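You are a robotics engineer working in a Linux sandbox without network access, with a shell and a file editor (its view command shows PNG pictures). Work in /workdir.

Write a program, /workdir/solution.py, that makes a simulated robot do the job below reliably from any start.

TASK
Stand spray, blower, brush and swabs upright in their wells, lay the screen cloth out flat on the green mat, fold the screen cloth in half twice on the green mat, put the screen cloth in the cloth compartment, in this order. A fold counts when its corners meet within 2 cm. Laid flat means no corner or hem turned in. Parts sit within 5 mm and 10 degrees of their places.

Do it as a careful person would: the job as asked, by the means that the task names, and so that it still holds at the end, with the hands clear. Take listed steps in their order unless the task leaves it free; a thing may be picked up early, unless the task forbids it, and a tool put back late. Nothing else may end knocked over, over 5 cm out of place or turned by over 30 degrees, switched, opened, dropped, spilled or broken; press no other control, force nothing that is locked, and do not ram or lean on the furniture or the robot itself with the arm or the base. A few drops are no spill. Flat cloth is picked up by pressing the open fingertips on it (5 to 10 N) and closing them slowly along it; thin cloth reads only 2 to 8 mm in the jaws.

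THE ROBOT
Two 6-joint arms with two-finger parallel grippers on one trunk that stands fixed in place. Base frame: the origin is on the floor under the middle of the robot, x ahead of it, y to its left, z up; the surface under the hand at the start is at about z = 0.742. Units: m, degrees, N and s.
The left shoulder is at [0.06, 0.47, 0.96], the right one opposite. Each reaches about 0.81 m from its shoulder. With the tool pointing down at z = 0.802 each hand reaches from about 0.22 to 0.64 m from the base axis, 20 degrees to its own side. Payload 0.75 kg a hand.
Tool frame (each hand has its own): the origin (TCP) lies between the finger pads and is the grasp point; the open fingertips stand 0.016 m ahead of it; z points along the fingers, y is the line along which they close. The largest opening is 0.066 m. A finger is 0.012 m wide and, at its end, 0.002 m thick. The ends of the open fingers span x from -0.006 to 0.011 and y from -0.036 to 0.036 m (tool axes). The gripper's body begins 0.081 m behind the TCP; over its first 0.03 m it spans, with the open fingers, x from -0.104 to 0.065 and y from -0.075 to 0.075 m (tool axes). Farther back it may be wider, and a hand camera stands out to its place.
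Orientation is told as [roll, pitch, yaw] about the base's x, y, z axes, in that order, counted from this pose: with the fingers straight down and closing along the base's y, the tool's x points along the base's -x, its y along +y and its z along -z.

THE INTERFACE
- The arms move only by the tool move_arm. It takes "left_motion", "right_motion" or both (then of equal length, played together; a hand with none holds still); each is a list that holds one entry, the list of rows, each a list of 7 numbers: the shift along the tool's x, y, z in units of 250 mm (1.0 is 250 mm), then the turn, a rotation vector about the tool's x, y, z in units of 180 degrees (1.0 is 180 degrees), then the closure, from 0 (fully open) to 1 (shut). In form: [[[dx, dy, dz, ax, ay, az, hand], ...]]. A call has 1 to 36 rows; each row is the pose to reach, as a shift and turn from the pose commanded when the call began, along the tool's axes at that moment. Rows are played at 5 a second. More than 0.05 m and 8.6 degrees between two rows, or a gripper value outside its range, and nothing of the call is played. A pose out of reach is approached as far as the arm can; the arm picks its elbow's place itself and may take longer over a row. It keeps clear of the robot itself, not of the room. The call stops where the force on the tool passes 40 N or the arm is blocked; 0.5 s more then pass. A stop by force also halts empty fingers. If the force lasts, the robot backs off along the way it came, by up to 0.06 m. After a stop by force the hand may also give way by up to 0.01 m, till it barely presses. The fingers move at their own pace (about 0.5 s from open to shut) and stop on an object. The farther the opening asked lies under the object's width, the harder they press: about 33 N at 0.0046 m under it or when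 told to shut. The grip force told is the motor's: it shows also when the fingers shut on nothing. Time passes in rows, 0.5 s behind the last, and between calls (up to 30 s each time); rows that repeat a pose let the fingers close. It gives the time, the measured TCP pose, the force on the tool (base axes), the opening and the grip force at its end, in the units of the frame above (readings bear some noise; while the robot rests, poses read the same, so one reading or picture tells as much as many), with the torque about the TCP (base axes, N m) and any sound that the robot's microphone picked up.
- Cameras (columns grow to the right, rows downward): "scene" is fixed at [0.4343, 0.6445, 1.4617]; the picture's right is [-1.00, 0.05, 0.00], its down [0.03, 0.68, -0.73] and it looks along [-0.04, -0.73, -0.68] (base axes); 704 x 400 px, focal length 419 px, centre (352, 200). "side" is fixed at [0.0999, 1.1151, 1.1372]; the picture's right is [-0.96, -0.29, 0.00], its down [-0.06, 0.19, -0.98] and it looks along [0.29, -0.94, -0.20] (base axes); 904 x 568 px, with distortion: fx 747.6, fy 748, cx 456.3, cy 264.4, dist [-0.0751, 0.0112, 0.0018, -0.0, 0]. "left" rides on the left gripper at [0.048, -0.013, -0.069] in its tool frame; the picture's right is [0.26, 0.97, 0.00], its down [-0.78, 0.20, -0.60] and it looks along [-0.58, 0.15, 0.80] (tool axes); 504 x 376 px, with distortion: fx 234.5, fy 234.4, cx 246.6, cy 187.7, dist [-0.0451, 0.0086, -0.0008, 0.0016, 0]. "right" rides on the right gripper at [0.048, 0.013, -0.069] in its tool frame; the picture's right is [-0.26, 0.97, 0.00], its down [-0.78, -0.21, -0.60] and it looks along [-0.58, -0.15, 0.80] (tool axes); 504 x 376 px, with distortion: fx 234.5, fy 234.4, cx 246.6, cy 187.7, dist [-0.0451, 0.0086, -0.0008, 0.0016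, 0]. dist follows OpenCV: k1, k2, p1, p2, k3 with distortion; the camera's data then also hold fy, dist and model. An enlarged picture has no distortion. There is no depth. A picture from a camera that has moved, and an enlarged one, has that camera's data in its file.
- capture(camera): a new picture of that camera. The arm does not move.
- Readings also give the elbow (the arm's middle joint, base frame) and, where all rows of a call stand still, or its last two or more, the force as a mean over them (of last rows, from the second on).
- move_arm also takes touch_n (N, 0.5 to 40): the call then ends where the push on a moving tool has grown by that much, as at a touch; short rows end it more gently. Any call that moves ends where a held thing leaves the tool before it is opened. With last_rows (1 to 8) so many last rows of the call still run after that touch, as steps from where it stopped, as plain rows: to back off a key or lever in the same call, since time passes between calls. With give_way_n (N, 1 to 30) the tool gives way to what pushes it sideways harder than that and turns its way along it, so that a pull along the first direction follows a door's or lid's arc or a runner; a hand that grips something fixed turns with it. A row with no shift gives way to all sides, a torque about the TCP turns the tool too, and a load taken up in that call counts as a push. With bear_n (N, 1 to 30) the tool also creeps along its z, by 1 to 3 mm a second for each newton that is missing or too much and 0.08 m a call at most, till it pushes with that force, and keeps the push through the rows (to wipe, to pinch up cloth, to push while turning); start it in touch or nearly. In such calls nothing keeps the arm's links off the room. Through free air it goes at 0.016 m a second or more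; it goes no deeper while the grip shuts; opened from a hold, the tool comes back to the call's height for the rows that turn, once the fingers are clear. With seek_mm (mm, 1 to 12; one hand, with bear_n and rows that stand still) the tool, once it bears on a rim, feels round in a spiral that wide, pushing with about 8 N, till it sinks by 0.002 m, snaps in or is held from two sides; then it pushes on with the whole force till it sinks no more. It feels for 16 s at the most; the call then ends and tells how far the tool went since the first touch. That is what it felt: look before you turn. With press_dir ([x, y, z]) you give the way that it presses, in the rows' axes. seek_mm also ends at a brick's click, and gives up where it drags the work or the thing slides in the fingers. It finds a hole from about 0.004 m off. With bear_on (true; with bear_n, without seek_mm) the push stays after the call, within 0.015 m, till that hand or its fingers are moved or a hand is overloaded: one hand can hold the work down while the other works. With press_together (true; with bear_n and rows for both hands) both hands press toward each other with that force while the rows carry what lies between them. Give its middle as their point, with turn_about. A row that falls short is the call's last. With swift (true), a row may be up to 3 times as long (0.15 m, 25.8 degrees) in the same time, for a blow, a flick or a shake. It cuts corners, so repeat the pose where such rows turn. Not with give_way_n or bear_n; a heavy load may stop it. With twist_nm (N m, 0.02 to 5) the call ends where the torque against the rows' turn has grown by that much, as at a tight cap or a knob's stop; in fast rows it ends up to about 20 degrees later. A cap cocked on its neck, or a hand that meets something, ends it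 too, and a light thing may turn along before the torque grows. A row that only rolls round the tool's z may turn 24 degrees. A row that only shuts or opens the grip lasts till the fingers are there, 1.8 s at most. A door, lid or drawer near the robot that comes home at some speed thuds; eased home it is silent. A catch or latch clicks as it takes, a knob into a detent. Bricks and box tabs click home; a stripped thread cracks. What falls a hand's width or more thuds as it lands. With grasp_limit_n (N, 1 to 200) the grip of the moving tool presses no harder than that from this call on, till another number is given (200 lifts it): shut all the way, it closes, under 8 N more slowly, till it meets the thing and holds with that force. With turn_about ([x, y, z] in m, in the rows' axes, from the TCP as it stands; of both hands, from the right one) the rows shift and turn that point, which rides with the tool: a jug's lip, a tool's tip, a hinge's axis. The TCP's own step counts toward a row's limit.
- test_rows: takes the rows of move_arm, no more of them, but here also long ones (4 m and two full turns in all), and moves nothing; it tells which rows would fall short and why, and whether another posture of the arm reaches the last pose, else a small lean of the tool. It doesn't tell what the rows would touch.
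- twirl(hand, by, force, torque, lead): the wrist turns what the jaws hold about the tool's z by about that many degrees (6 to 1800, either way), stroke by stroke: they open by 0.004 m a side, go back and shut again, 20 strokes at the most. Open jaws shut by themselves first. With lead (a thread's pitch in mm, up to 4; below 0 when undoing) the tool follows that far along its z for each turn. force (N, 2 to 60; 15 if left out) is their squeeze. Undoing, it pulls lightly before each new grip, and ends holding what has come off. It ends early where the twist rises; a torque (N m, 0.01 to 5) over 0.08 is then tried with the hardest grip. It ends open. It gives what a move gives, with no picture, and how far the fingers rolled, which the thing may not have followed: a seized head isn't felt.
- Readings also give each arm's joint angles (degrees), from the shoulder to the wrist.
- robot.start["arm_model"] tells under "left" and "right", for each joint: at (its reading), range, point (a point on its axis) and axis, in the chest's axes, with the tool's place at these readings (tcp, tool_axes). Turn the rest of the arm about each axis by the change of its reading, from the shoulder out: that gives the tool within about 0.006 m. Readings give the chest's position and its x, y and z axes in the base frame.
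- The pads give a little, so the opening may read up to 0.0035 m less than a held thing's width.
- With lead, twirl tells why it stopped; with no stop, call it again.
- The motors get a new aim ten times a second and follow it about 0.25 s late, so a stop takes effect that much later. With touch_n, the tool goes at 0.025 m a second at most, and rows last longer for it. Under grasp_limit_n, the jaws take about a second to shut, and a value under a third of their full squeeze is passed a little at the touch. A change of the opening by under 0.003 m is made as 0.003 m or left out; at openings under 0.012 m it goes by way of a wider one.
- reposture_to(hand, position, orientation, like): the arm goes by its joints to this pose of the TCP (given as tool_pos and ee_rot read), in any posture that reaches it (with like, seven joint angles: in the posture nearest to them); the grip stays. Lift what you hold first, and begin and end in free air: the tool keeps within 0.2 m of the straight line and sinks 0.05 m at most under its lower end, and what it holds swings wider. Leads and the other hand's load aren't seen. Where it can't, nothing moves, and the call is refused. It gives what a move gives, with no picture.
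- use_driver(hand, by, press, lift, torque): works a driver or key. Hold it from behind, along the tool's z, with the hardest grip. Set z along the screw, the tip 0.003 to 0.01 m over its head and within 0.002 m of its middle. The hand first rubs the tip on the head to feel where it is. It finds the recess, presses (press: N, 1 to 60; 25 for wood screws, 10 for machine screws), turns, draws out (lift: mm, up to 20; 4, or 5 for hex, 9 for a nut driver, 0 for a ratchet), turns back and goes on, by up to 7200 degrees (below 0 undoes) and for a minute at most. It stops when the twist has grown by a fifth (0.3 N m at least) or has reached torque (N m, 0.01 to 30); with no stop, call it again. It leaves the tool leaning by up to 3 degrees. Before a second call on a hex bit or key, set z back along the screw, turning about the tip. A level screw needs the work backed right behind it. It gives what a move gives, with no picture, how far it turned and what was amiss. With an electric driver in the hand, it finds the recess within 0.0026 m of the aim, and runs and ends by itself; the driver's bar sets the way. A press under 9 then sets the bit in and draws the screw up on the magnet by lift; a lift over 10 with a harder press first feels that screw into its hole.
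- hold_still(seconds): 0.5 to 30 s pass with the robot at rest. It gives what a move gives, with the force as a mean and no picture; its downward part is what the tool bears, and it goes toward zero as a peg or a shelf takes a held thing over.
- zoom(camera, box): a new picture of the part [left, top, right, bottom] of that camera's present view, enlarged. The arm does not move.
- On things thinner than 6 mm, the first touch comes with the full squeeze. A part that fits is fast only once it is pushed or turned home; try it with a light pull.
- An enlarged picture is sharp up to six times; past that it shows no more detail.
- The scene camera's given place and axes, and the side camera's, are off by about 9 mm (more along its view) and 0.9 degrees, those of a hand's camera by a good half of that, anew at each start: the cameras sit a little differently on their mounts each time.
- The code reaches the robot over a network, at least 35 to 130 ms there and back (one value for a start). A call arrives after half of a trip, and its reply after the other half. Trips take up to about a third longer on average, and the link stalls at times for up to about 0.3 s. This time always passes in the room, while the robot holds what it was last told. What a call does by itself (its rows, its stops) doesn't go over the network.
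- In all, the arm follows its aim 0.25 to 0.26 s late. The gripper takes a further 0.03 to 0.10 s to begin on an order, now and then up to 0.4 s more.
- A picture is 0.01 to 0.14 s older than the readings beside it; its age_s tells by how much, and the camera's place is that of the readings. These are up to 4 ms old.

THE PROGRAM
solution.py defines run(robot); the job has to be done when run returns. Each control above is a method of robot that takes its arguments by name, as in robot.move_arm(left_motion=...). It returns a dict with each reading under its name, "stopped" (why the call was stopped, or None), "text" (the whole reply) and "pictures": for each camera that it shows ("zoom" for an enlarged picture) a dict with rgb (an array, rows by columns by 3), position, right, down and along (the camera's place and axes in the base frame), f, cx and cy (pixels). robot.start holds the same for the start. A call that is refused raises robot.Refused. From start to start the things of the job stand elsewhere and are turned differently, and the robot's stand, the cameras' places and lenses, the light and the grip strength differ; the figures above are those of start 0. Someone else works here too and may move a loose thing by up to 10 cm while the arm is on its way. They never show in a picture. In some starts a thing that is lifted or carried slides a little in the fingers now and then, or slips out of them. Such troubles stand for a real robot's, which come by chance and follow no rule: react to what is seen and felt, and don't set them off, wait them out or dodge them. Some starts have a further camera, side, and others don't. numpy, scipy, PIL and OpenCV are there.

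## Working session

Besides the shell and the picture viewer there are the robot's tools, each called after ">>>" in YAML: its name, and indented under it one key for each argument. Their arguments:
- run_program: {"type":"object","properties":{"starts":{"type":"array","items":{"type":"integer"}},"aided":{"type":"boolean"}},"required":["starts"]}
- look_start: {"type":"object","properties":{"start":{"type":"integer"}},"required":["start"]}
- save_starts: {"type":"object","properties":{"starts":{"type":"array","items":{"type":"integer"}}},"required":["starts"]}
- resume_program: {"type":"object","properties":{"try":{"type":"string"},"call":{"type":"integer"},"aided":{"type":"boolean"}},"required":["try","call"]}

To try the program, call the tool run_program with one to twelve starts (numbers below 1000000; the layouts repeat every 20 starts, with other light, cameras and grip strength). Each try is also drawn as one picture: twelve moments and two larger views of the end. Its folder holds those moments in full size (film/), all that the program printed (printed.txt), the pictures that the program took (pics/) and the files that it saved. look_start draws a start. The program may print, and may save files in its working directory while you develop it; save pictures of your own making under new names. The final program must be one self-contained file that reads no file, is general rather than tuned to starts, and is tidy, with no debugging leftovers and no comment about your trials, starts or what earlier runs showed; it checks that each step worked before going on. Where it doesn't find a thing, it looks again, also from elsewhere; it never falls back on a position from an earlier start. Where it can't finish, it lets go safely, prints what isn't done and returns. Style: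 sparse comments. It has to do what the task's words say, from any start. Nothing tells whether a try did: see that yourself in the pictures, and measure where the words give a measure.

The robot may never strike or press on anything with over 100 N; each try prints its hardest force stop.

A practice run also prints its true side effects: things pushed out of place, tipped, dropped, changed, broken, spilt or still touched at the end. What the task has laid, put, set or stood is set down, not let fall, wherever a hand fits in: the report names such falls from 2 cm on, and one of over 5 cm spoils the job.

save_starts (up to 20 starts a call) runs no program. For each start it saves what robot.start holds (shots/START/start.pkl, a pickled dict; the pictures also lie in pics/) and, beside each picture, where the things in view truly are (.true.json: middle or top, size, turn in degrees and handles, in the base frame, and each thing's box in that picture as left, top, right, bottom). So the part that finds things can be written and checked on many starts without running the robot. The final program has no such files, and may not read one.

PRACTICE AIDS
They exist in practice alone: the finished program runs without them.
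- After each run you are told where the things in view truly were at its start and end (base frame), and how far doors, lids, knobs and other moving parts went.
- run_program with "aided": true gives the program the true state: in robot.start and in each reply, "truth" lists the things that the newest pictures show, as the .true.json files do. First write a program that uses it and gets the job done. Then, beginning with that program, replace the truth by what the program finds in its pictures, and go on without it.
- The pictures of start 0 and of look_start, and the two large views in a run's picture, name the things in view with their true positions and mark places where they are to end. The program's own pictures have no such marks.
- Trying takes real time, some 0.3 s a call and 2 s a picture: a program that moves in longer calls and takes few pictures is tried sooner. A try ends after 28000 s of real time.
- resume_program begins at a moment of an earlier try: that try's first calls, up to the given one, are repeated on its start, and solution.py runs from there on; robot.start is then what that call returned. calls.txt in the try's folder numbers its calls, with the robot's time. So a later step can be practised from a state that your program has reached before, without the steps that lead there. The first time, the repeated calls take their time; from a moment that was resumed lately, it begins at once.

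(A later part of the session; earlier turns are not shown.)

View /workdir/tmp/g.png

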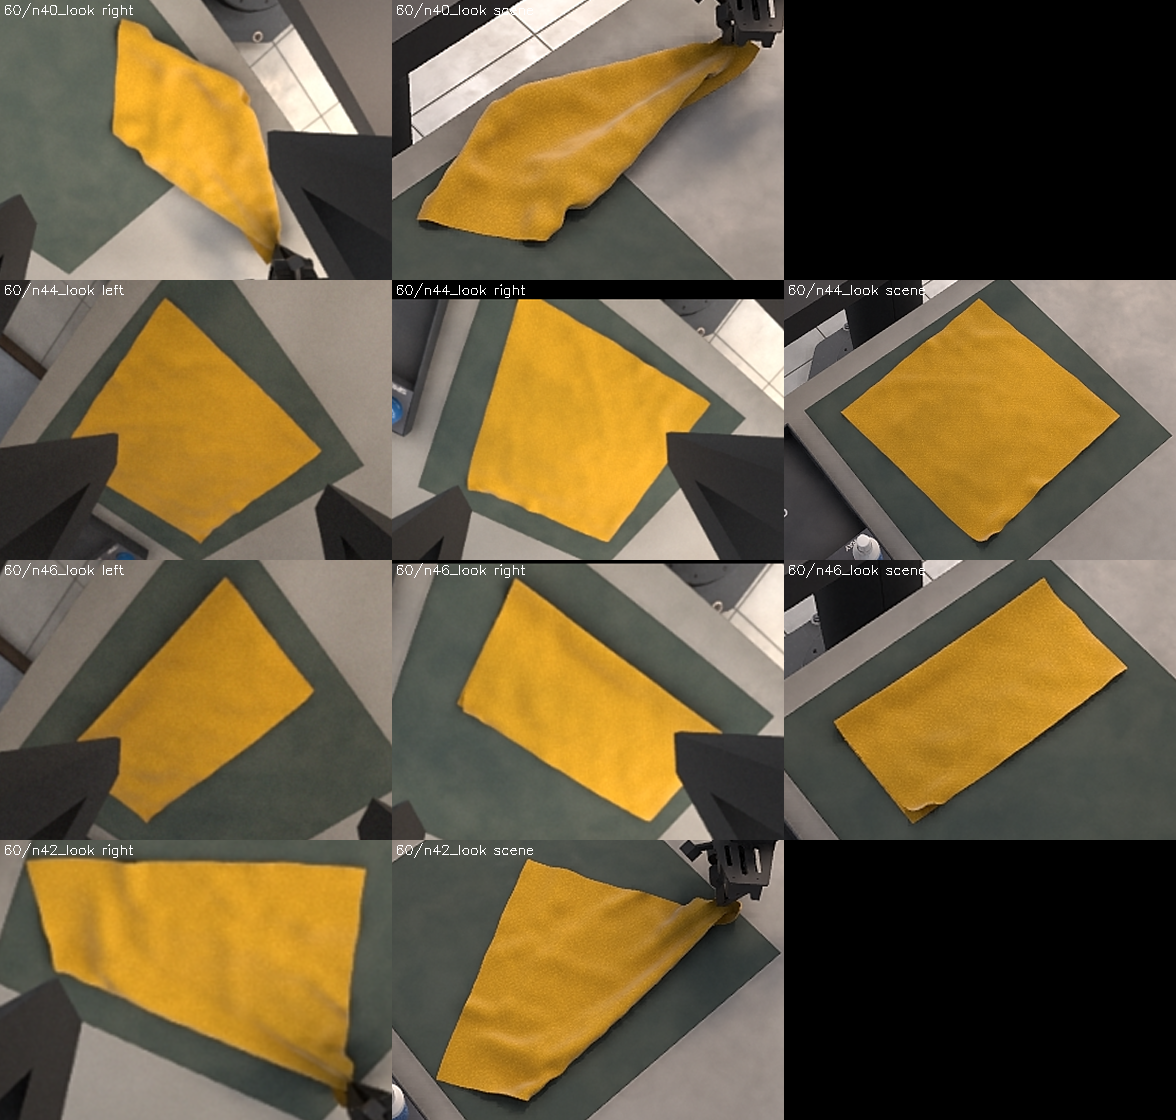

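```bash
cd /workdir; wc -l src/*; cat src/a_geometry.py src/b_arms.py
```

```text
   202 src/a_geometry.py
   408 src/b_arms.py
   189 src/c_calibration.py
   295 src/d_items.py
   161 src/e_sheet.py
   386 src/f_wells.py
   146 src/g_fingers.py
   190 src/h_spread.py
   115 src/i_folds.py
    30 src/z_run.py
  2122 total
"""Packs a cleaning kit: four upright items into their wells, then the cloth, flattened and folded twice."""
import contextlib
import itertools
from collections import namedtuple

import cv2
import numpy as np
from scipy.ndimage import gaussian_filter, map_coordinates
from scipy.optimize import least_squares
from scipy.spatial import cKDTree
from scipy.spatial.transform import Rotation

HANDS = ("left", "right")
TABLE_Z = 0.740
MAT_Z = 0.742
UP = np.array([0.0, 0.0, 1.0])
POINTING_DOWN = np.diag([-1.0, 1.0, -1.0])
JAW = 0.066
TIP = 0.016


class GiveUp(Exception):
    """A step could not be done."""


class Lost(Exception):
    """A thing is not where it should be, on the table or in a hand."""


# ---------------------------------------------------------------- geometry

def norm(v):
    return np.linalg.norm(v, axis=-1)


def unit(v):
    v = np.asarray(v, float)
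    return v / np.maximum(norm(v), 1e-12)[..., None]


def rotation(vector):
    return cv2.Rodrigues(np.asarray(vector, float))[0]


def turn_between(a, b):
    """Rotation vector, in base axes, that takes orientation a to b."""
    return Rotation.from_matrix(b @ a.T).as_rotvec()


def yawed(degrees):
    return rotation(UP * np.radians(degrees))


def facing(heading, lean=0.0, spin=0.0):
    """Fingers down, rolled by spin, then leaning towards the heading."""
    return yawed(heading) @ rotation([0, -np.radians(lean), 0]) @ yawed(spin) @ POINTING_DOWN


def tilt_of(pose):
    """Rotation vector that takes fingers pointing down to those of the pose."""
    axis = np.cross(-UP, pose[1][:, 2])
    return unit(axis) * np.arctan2(norm(axis), -pose[1][2, 2])


def lean_of(pose):
    return np.degrees(norm(tilt_of(pose)))


def raised(pose, height):
    return pose[0] + height * UP, pose[1]


def tip_of(pose):
    return pose[0] + TIP * pose[1][:, 2]


def bearing(v):
    return np.degrees(np.arctan2(v[1], v[0]))


def towards(degrees):
    return np.array([np.cos(np.radians(degrees)), np.sin(np.radians(degrees))])


def wrap(degrees, period=360.0):
    return (degrees + period / 2) % period - period / 2


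def at(xy, z):
    return np.array([xy[0], xy[1], z], float)


def left_of(v):
    return np.stack([-v[..., 1], v[..., 0]], -1)


def blobs(mask, least=1):
    """Connected parts of a mask, largest first."""
    count, labels, stats, _ = cv2.connectedComponentsWithStats(mask.astype(np.uint8))
    order = 1 + np.argsort(-stats[1:, cv2.CC_STAT_AREA])
    return [labels == k for k in order if stats[k, cv2.CC_STAT_AREA] >= least]


def morph(mask, operation, size):
    kernel = cv2.getStructuringElement(cv2.MORPH_ELLIPSE, (size, size))
    return cv2.morphologyEx(mask.astype(np.uint8), operation, kernel) > 0


def sample(image, pixels, outside=np.nan):
    where = np.moveaxis(np.asarray(pixels)[..., ::-1], -1, 0)
    return map_coordinates(image, where, order=1, cval=outside)


class View:
    """A picture and the pose of the camera that took it."""

    def __init__(self, picture):
        self.rgb, self.cache = picture["rgb"], {}
        self.size = np.array(self.rgb.shape[1::-1])
        self.focal = np.array([picture["f"], picture.get("fy", picture["f"])])
        self.centre = np.array([picture["cx"], picture["cy"]]) - 0.5
        self.dist = np.asarray(picture.get("dist", np.zeros(5)), float)
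        u, _, v = np.linalg.svd(np.array([picture["right"], picture["down"], picture["along"]]).T)
        self.told = (np.array(picture["position"], float), u @ v)
        self.position, self.axes = self.told

    def project(self, points, pose=None):
        position, axes = pose or (self.position, self.axes)
        c = (np.asarray(points) - position) @ axes
        depth = np.maximum(c[..., 2], 1e-4)
        x, y = c[..., 0] / depth, c[..., 1] / depth
        k1, k2, p1, p2, k3 = self.dist
        r = np.minimum(x * x + y * y, 3.0)
        s = 1 + r * (k1 + r * (k2 + r * k3))
        near = r < 3.0
        xd = x * s + near * (2 * p1 * x * y + p2 * (r + 2 * x * x))
        yd = y * s + near * (p1 * (r + 2 * y * y) + 2 * p2 * x * y)
        return np.stack([xd, yd], -1) * self.focal + self.centre

    def rays(self, pixels):
        pixels = np.asarray(pixels, float)
        flat = ((pixels - self.centre) / self.focal).reshape(-1, 1, 2)
        flat = cv2.undistortPoints(flat, np.eye(3), self.dist).reshape(pixels.shape)
        return unit(np.concatenate([flat, np.ones(flat.shape[:-1] + (1,))], -1) @ self.axes.T)

    def on_plane(self, pixels, z):
        rays = self.rays(pixels)
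        return self.position + rays * ((z - self.position[2]) / np.minimum(rays[..., 2:], -1e-3))

    def scale(self, point):
        """Pixels to the metre at this point."""
        return self.focal[0] / norm(point - self.position)

    def inside(self, pixels, margin=0):
        return np.all((pixels >= margin) & (pixels <= self.size - 1 - margin), -1)

    def shows(self, points):
        """Whether points are in the picture and not behind an arm or the camera's own fingers."""
        rays = unit(points - self.position)
        free = self.inside(self.project(points), 2)
        for centre, radius in self.balls:
            free &= rays @ (centre - self.position) < np.sqrt(max(norm(centre - self.position) ** 2 - radius ** 2, 0))
        if self.tool is not None:
            eye, rays = (self.position - self.tool[0]) @ self.tool[1], rays @ self.tool[1]
            depth = (points - self.tool[0]) @ self.tool[1][:, 2]
            for back in np.linspace(0, 0.075, 22):
                p = eye + rays * ((TIP + 0.003 - back - eye[2]) / np.maximum(rays[..., 2:], 0.01))
                beyond = abs(p[..., 1]) - self.gap / 2
                free &= ((depth < p[..., 2]) | (abs(p[..., 0] - 0.001) > 0.009 + 0.2 * back)
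                         | (beyond < -0.0015) | (beyond > 0.008 + 0.6 * back))
        return free

    def logs(self, blur):
        if blur not in self.cache:
            self.cache[blur] = cv2.split(np.log(cv2.GaussianBlur(self.rgb.astype(np.float32), (0, 0), blur) + 3))
        return self.cache[blur]

    def colours(self, blur=0.8):
        """Log brightness and the log ratios red/green and blue/green."""
        red, green, blue = self.logs(blur)
        return (red + green + blue) / 3, red - green, blue - green


class Raster:
    """A grid on a level plane, onto which views are warped. Rows run along x, columns along y."""

    def __init__(self, low, high, step):
        self.low, self.step = np.asarray(low, float), step
        self.shape = tuple(np.ceil((np.asarray(high) - self.low) / step).astype(int))
        self.xy = self.low + np.moveaxis(np.indices(self.shape), 0, -1) * step

    def warp(self, view, image, z, outside=0):
        pixels = view.project(np.dstack([self.xy, np.full(self.shape, z)]))
        pixels = np.clip(pixels, -1e4, 1e4).astype(np.float32)
        return cv2.remap(image.astype(np.float32), pixels, None, cv2.INTER_LINEAR, borderValue=[outside] * 3)

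    def cells(self, xy):
        """Points as (column, row), the order that OpenCV uses."""
        return ((np.asarray(xy)[..., :2] - self.low) / self.step)[..., ::-1]

    def points(self, cells):
        return self.low + np.asarray(cells, float)[..., ::-1] * self.step
# ---------------------------------------------------------------- arms

JOINTS = [0, 1, 3, 4, 5, 6]
# How far each joint trails its aim, by friction and by droop: a fixed part and a part per N m.
FRICTION = np.radians([[0.17, 0.50, 0.48, 0.17, 0.24, 0.20], [0, 0.10, 0, 0, 0, 0]])
DROOP = np.radians([[0, 0.25, 0, 0, 0, 0], [0, 0.17, 0.11, 0.7, 0.38, 0]])
# Error terms of an arm: joint zeros, sag per N m, stand shift, camera shift, camera turn.
ERROR_MEAN = np.r_[np.zeros(6), np.radians([0, 0.04, 0.13, 0, -0.3, 0]), np.zeros(9)]
ERROR_SPREAD = np.r_[np.radians([1, 1, 1, 3, 1.5, 3]), np.radians([0.01, 0.03, 0.05, 0.3, 0.2, 0.1]),
                     [0.003] * 3, [0.005] * 3, np.radians([0.5] * 3)]

# Balls that fit closely around a hand: x, y, z in its tool frame, and the radius.
HAND_HULL = np.array([(-0.088, 0, -0.115, 0.033), (-0.05, 0, -0.125, 0.035), (0.05, 0, -0.08, 0.03), (0, 0, -0.125, 0.055),
                      (0, -0.05, -0.1, 0.035), (0, 0.05, -0.1, 0.035), (0, 0, -0.17, 0.045), (0, 0, -0.2, 0.045),
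< truncated lines 264-374 >
...oss(forearm, axes[:, 2]))
        return (unit(upper)[2] > np.sin(np.radians(11)) and hinge @ np.cross(UP, unit(at(stretch, 0))) > -0.5
                and hinge @ axes[:, 1] > -0.93 and np.cos(np.radians(119)) < forearm @ axes[:, 2] < np.cos(np.radians(20)))

    def upper_arm(self, stretch):
        """From the shoulder to the elbow, when the wrist is this far from the shoulder."""
        length, (upper, lower) = norm(stretch), self.links
        angle = np.arcsin(stretch[2] / length) + np.arccos(min(1.0, (upper ** 2 + length ** 2 - lower ** 2) / (2 * upper * length)))
        return upper * (unit(at(stretch, 0)) * np.cos(angle) + UP * np.sin(angle))

    def hull(self, pose):
        """Centres and radii of balls around the hand and the forearm."""
        wrist = pose[0] - self.hand_length * pose[1][:, 2]
        forearm = np.linspace(wrist, self.shoulder + self.upper_arm(wrist - self.shoulder), 7)
        return np.r_[pose[0] + HAND_HULL[:, :3] @ pose[1].T, forearm], np.r_[HAND_HULL[:, 3], np.full(7, 0.04)]

    def reach(self, point, yaw=None, least=0, most=70, ahead=0.0):
        """The pose at a point that leans outward no more than it has to, or None."""
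        out = self.outward(point)
        for lean in np.arange(least, most + 0.1, 2):
            axes = facing(out, lean, 0 if yaw is None else yaw - out)
            if self.can((point - ahead * axes[:, 2], axes)):
                return point - ahead * axes[:, 2], axes
        return None

    def level(self, point, yaw):
        """The most upright pose that has both fingertips at the height of the point, or None."""
        for lean in sorted(range(-30, 41, 2), key=abs):
            axes = facing(yaw, lean)
            if self.can((point - TIP * axes[:, 2], axes)):
                return point - TIP * axes[:, 2], axes
        return None

    def bulk(self):
        """Balls, as (centre, radius), that enclose the arm and the hand."""
        tcp, axes = self.pose
        joints = self.forward(self.joints + self.errors[:6])[2][[1, 2, 4]]
        chain = np.vstack([self.shoulder - 0.1 * UP, joints, tcp - 0.12 * axes[:, 2]])
        balls = [(p, 0.07) for a, b in zip(chain, chain[1:]) for p in np.linspace(a, b, 6)]
        return balls + [(tcp + axes @ [x, 0, z], radius) for x, z, radius in (
            (-0.05, -0.13, 0.1), (0.02, -0.11, 0.09), (0.06, -0.075, 0.045), (0, -0.055, 0.03 + self.gap / 2),
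            (0, -0.025, 0.02 + self.gap / 2), (0, 0.003, 0.015 + self.gap / 2))]

    def above(self, pose, height):
        """A pose higher up with the same yaw."""
        return self.reach(pose[0] + height * UP, self.yaw(pose)) or (pose[0] + height * UP, pose[1])

    def yaw(self, pose):
        return bearing(-(rotation(-tilt_of(pose)) @ pose[1])[:, 0])

    def blend(self, a, b, part):
        """Orientation between two poses; the roll goes the way round that the wrist allows."""
        def split(pose):
            out = self.outward(pose[0])
            return np.r_[tilt_of(pose), out + wrap(self.yaw(pose) - out)]
        mixed = split(a) * (1 - part) + split(b) * part
        return rotation(mixed[:3]) @ facing(mixed[3])

    def line(self, start, end, count):
        return [(start[0] + (end[0] - start[0]) * k / count, self.blend(start, end, k / count))
                for k in range(1, count + 1)]

    def rows_needed(self, start, end, speed):
        path = [start] + self.line(start, end, 4)
        turn = sum(norm(turn_between(a[1], b[1])) for a, b in zip(path, path[1:]))
        return max(1, int(np.ceil(max(norm(end[0] - start[0]) / (speed / 5), np.degrees(turn) / 6.5))))


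class Rig:
    """The robot, moved and looked through in true coordinates."""

    def __init__(self, robot):
        self.robot = robot
        self.arms = {side: Arm(side, robot.start) for side in HANDS}
        self.scene = View(robot.start["pictures"]["scene"]).told
        self.reply = robot.start

    def take(self, reply):
        self.reply = reply
        for arm in self.arms.values():
            arm.read(reply)
        return reply

    def send(self, plans, **options):
        """Plays lists of (joint aims, closure). Gives the reason of a stop, or None."""
        rows = {side: [(*self.arms[side].forward(q)[:2], closure) for q, closure in plan]
                for side, plan in plans.items()}
        last = {side: self.arms[side].aim for side in plans}
        steps = []
        for row in zip(*rows.values()):
            row = dict(zip(rows, row))
            turns = {side: turn_between(last[side][1], row[side][1]) for side in row}
            longest = max(max(norm(row[s][0] - last[s][0]) / 0.049, norm(turns[s]) / 0.147) for s in row)
            parts = 1 + int(longest / (3 if options.get("swift") else 1))
            for part in np.arange(1, parts + 1) / parts:
                steps.append({s: (last[s][0] + (row[s][0] - last[s][0]) * part,
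                                  rotation(turns[s] * part) @ last[s][1], row[s][2]) for s in row})
            last = row
        for chunk in np.array_split(np.arange(len(steps)), -(-len(steps) // 36)):
            motions = {}
            for side in plans:
                origin, axes = self.arms[side].aim
                motions[side + "_motion"] = [[
                    [*map(float, axes.T @ (p - origin) / 0.25), *map(float, axes.T @ turn_between(axes, r) / np.pi),
                     float(np.clip(closure, 0, 1))] for p, r, closure in (steps[k][side] for k in chunk)]]
            stopped = self.take(self.robot.move_arm(**motions, **options))["stopped"]
            for side in plans:
                arm = self.arms[side]
                arm.aim, arm.closure = steps[chunk[-1]][side][:2], steps[chunk[-1]][side][2]
                if stopped:
                    arm.aim, arm.goal, arm.wanted = arm.forward(arm.joints)[:2], arm.pose, arm.joints
                    arm.aim_known = False
            if stopped:
                return stopped
        return None

    def follow(self, paths, closures=None, relax=True, **options):
        """Follows equally long lists of true poses, leading each joint by its friction."""
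        plans = {}
        for side, path in paths.items():
            arm = self.arms[side]
            joints, ways = [arm.wanted], [np.zeros(6)]
            for pose in path:
                joints.append(arm.joints_for(pose, joints[-1]))
                ways.append(np.clip(ways[-1] + (joints[-1] - joints[-2]) / np.radians(0.3), -1, 1))
            shut = np.broadcast_to((closures or {}).get(side, arm.closure), len(path))
            plans[side] = [(arm.servo_aim(q, way), c) for q, way, c in zip(joints[1:], ways[1:], shut)]
            if relax:
                plans[side] += [plans[side][-1]] * 2 + [(arm.servo_aim(joints[-1], 0), shut[-1])]
            arm.goal, arm.wanted = path[-1], joints[-1]
        return self.send(plans, **options)

    def paths(self, routes, speed):
        """The rows along straight lines through equally long lists of poses."""
        paths = {side: route[:1] for side, route in routes.items()}
        for leg in list(zip(*routes.values()))[1:]:
            count = max(self.arms[side].rows_needed(paths[side][-1], end, speed) for side, end in zip(routes, leg))
            for side, end in zip(routes, leg):
                paths[side] += self.arms[side].line(paths[side][-1], end, count)
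        return paths

    def gaps(self, paths):
        """The room between the two arms in each row."""
        gaps = []
        for row in zip(*paths.values()):
            (a, a_radii), (b, b_radii) = (arm.hull(dict(zip(paths, row)).get(side, arm.goal)) for side, arm in self.arms.items())
            gaps.append((norm(a[:, None] - b) - a_radii[:, None] - b_radii).min())
        return np.array(gaps)

    def move(self, speed=0.17, closures=None, relax=True, **routes):
        """Goes in straight lines through a pose, or a list of poses, for each hand given."""
        routes = {side: route if isinstance(route, list) else [route] for side, route in routes.items()}
        paths = self.paths({side: [self.arms[side].goal] + route for side, route in routes.items()}, speed)
        gaps = self.gaps(paths)
        if gaps.min() < min(0.0, gaps[0]) - 0.004:
            log("TOO NEAR", gaps.round(3))
            return "the arms would meet"
        for side in routes:
            arm = self.arms[side]
            if not arm.aim_known and arm.goal[0][2] > TABLE_Z + 0.04:
                self.synchronise(side)
        stopped = self.follow({side: path[1:] for side, path in paths.items()}, closures, relax)
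        for side in routes:
            arm = self.arms[side]
            if abs(arm.wanted - arm.joints).max() > np.radians(2.5) or norm(arm.pose[0] - arm.goal[0]) > 0.009:
                arm.aim_known = False
        return stopped

    def settle(self, *sides, within=0.0012):
        """Nudges the joints until the tools are at their goals."""
        extra = {side: np.zeros(6) for side in sides}
        for side in sides:
            if not self.arms[side].aim_known and self.arms[side].goal[0][2] > TABLE_Z + 0.04:
                self.synchronise(side)
        for _ in range(4):
            plans = {}
            for side in sides:
                arm = self.arms[side]
                miss = arm.wanted - arm.joints
                if norm(arm.pose[0] - arm.goal[0]) > within or norm(miss) > np.radians(1.0):
                    extra[side] = np.where(extra[side] * miss > 0, extra[side], 0) + 0.7 * miss.clip(-0.02, 0.02)
                    push = arm.servo_aim(arm.wanted + extra[side], 0.9 * np.tanh(miss / np.radians(0.04)))
                    plans[side] = [(push, arm.closure)] * 3 + [(arm.servo_aim(arm.wanted, 0), arm.closure)]
            if not plans or self.send(plans):
                return

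    def home_in(self, side, poses):
        """Goes through poses that lie close together, adding at each what the joints fell short by before."""
        arm, way, extra = self.arms[side], np.zeros(6), np.zeros(6)
        for pose in poses:
            joints = arm.joints_for(pose, arm.wanted)
            way = np.clip(way + (joints - arm.wanted) / np.radians(0.3), -1, 1)
            arm.goal, arm.wanted = pose, joints
            if self.send({side: [(arm.servo_aim(joints + extra, way), arm.closure)] * 2}):
                raise Lost
            extra += 0.7 * (joints - arm.joints).clip(-0.01, 0.01)
            log("  home", ((arm.pose[0] - pose[0]) * 1000).round(1), np.degrees(arm.joints - joints).round(2))

    def synchronise(self, side):
        """Makes the controller's aim known again; only in free air."""
        arm = self.arms[side]
        position, axes = arm.forward(arm.servo_aim(arm.wanted, 0))[:2]
        angles = Rotation.from_matrix(axes @ POINTING_DOWN).as_euler("xyz", degrees=True)
        like = np.zeros(7)
        like[JOINTS] = np.degrees(arm.wanted)
        try:
            self.take(self.robot.reposture_to(hand=side, position=position.tolist(), orientation=angles.tolist(),
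                                              like=like.tolist()))
            arm.aim, arm.aim_known = (position, axes), True
        except self.robot.Refused:
            pass

    def jaws(self, openings, rows=2, **options):
        """Sets the opening, in metres, of each hand given."""
        plans = {}
        for side, opening in openings.items():
            arm = self.arms[side]
            still = arm.inverse(*arm.aim, arm.wanted)
            plans[side] = [(still, closure) for closure in np.linspace(arm.closure, 1 - opening / JAW, rows + 1)[1:]]
        return self.send(plans, **options)

    def press(self, side, force, opening=None, rows=3, way=-UP, **options):
        """Bears with a force, straight down unless told otherwise, and may close the fingers meanwhile."""
        arm = self.arms[side]
        opening = JAW * (1 - arm.closure) if opening is None else opening
        aim = arm.aim
        stopped = self.jaws({side: opening}, rows, bear_n=force, press_dir=(way @ aim[1]).tolist(), **options)
        if not stopped:
            arm.aim = (aim[0] + way * (way @ (arm.forward(arm.joints)[0] - aim[0])), aim[1])
        arm.goal, arm.wanted, arm.aim_known = arm.pose, arm.joints, False
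        return stopped

    def look(self, camera, box=None):
        if box is None:
            view = View(self.robot.capture(camera=camera)["pictures"][camera])
        else:
            view = View(self.robot.zoom(camera=camera, box=[int(v) for v in box])["pictures"]["zoom"])
        view.camera, view.tool = camera, None
        view.balls = [ball for side in HANDS if side != camera for ball in self.arms[side].bulk()]
        if camera == "scene":
            view.position, view.axes = self.scene
        else:
            arm = self.arms[camera]
            view.joints, view.gap = arm.joints_of(view), arm.gap
            view.tool = arm.true_pose(view.joints)
            view.position, view.axes = arm.camera(view.tool)
        return view

    def look_at(self, camera, points, margin=1.15):
        """An enlarged picture that takes in these points."""
        frame = View(self.robot.start["pictures"][camera])
        pose = self.scene if camera == "scene" else self.arms[camera].camera(self.arms[camera].pose)
        pixels = np.clip(frame.project(points, pose), 0, frame.size)
        low, high = pixels.min(0), pixels.max(0)
        half = frame.size / 2 * np.clip(((high - low) * margin / frame.size).max(), 1 / 6, 1)
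        middle = np.clip((low + high) / 2, half, frame.size - half)
        if half[0] > 0.45 * frame.size[0]:
            return self.look(camera)
        return self.look(camera, np.round(np.r_[middle - half, middle + half]))

    def lift(self, *sides, height=0.87):
        """Raises those hands straight up that are lower than this."""
        low = {side: self.arms[side].goal for side in sides if self.arms[side].goal[0][2] < height - 0.01}
        if low:
            self.move(relax=False, **{side: [(pose[0] + 0.03 * UP, pose[1]), self.arms[side].above(pose, max(height - pose[0][2], 0.03))]
                                      for side, pose in low.items()})

    def vantage(self, side, target, distance):
        """A pose from which the hand's camera sees the target between the open fingers."""
        arm = self.arms[side]
        for lean in range(0, 62, 3):
            axes = facing(arm.outward(target), lean)
            pose = (target - axes @ (arm.mount[0] + distance * unit([-0.42, 0, 1])), axes)
            if arm.can(pose):
                return pose
        return self.parked(side)

    def parked(self, side):
        arm = self.arms[side]
        out = 12.0 if side == "left" else 0.0
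        return at(arm.shoulder[:2] + 0.27 * towards(out), 1.03), facing(out)

    def park(self, *sides):
        self.move(speed=0.22, **{side: self.parked(side) for side in sides or HANDS})
```

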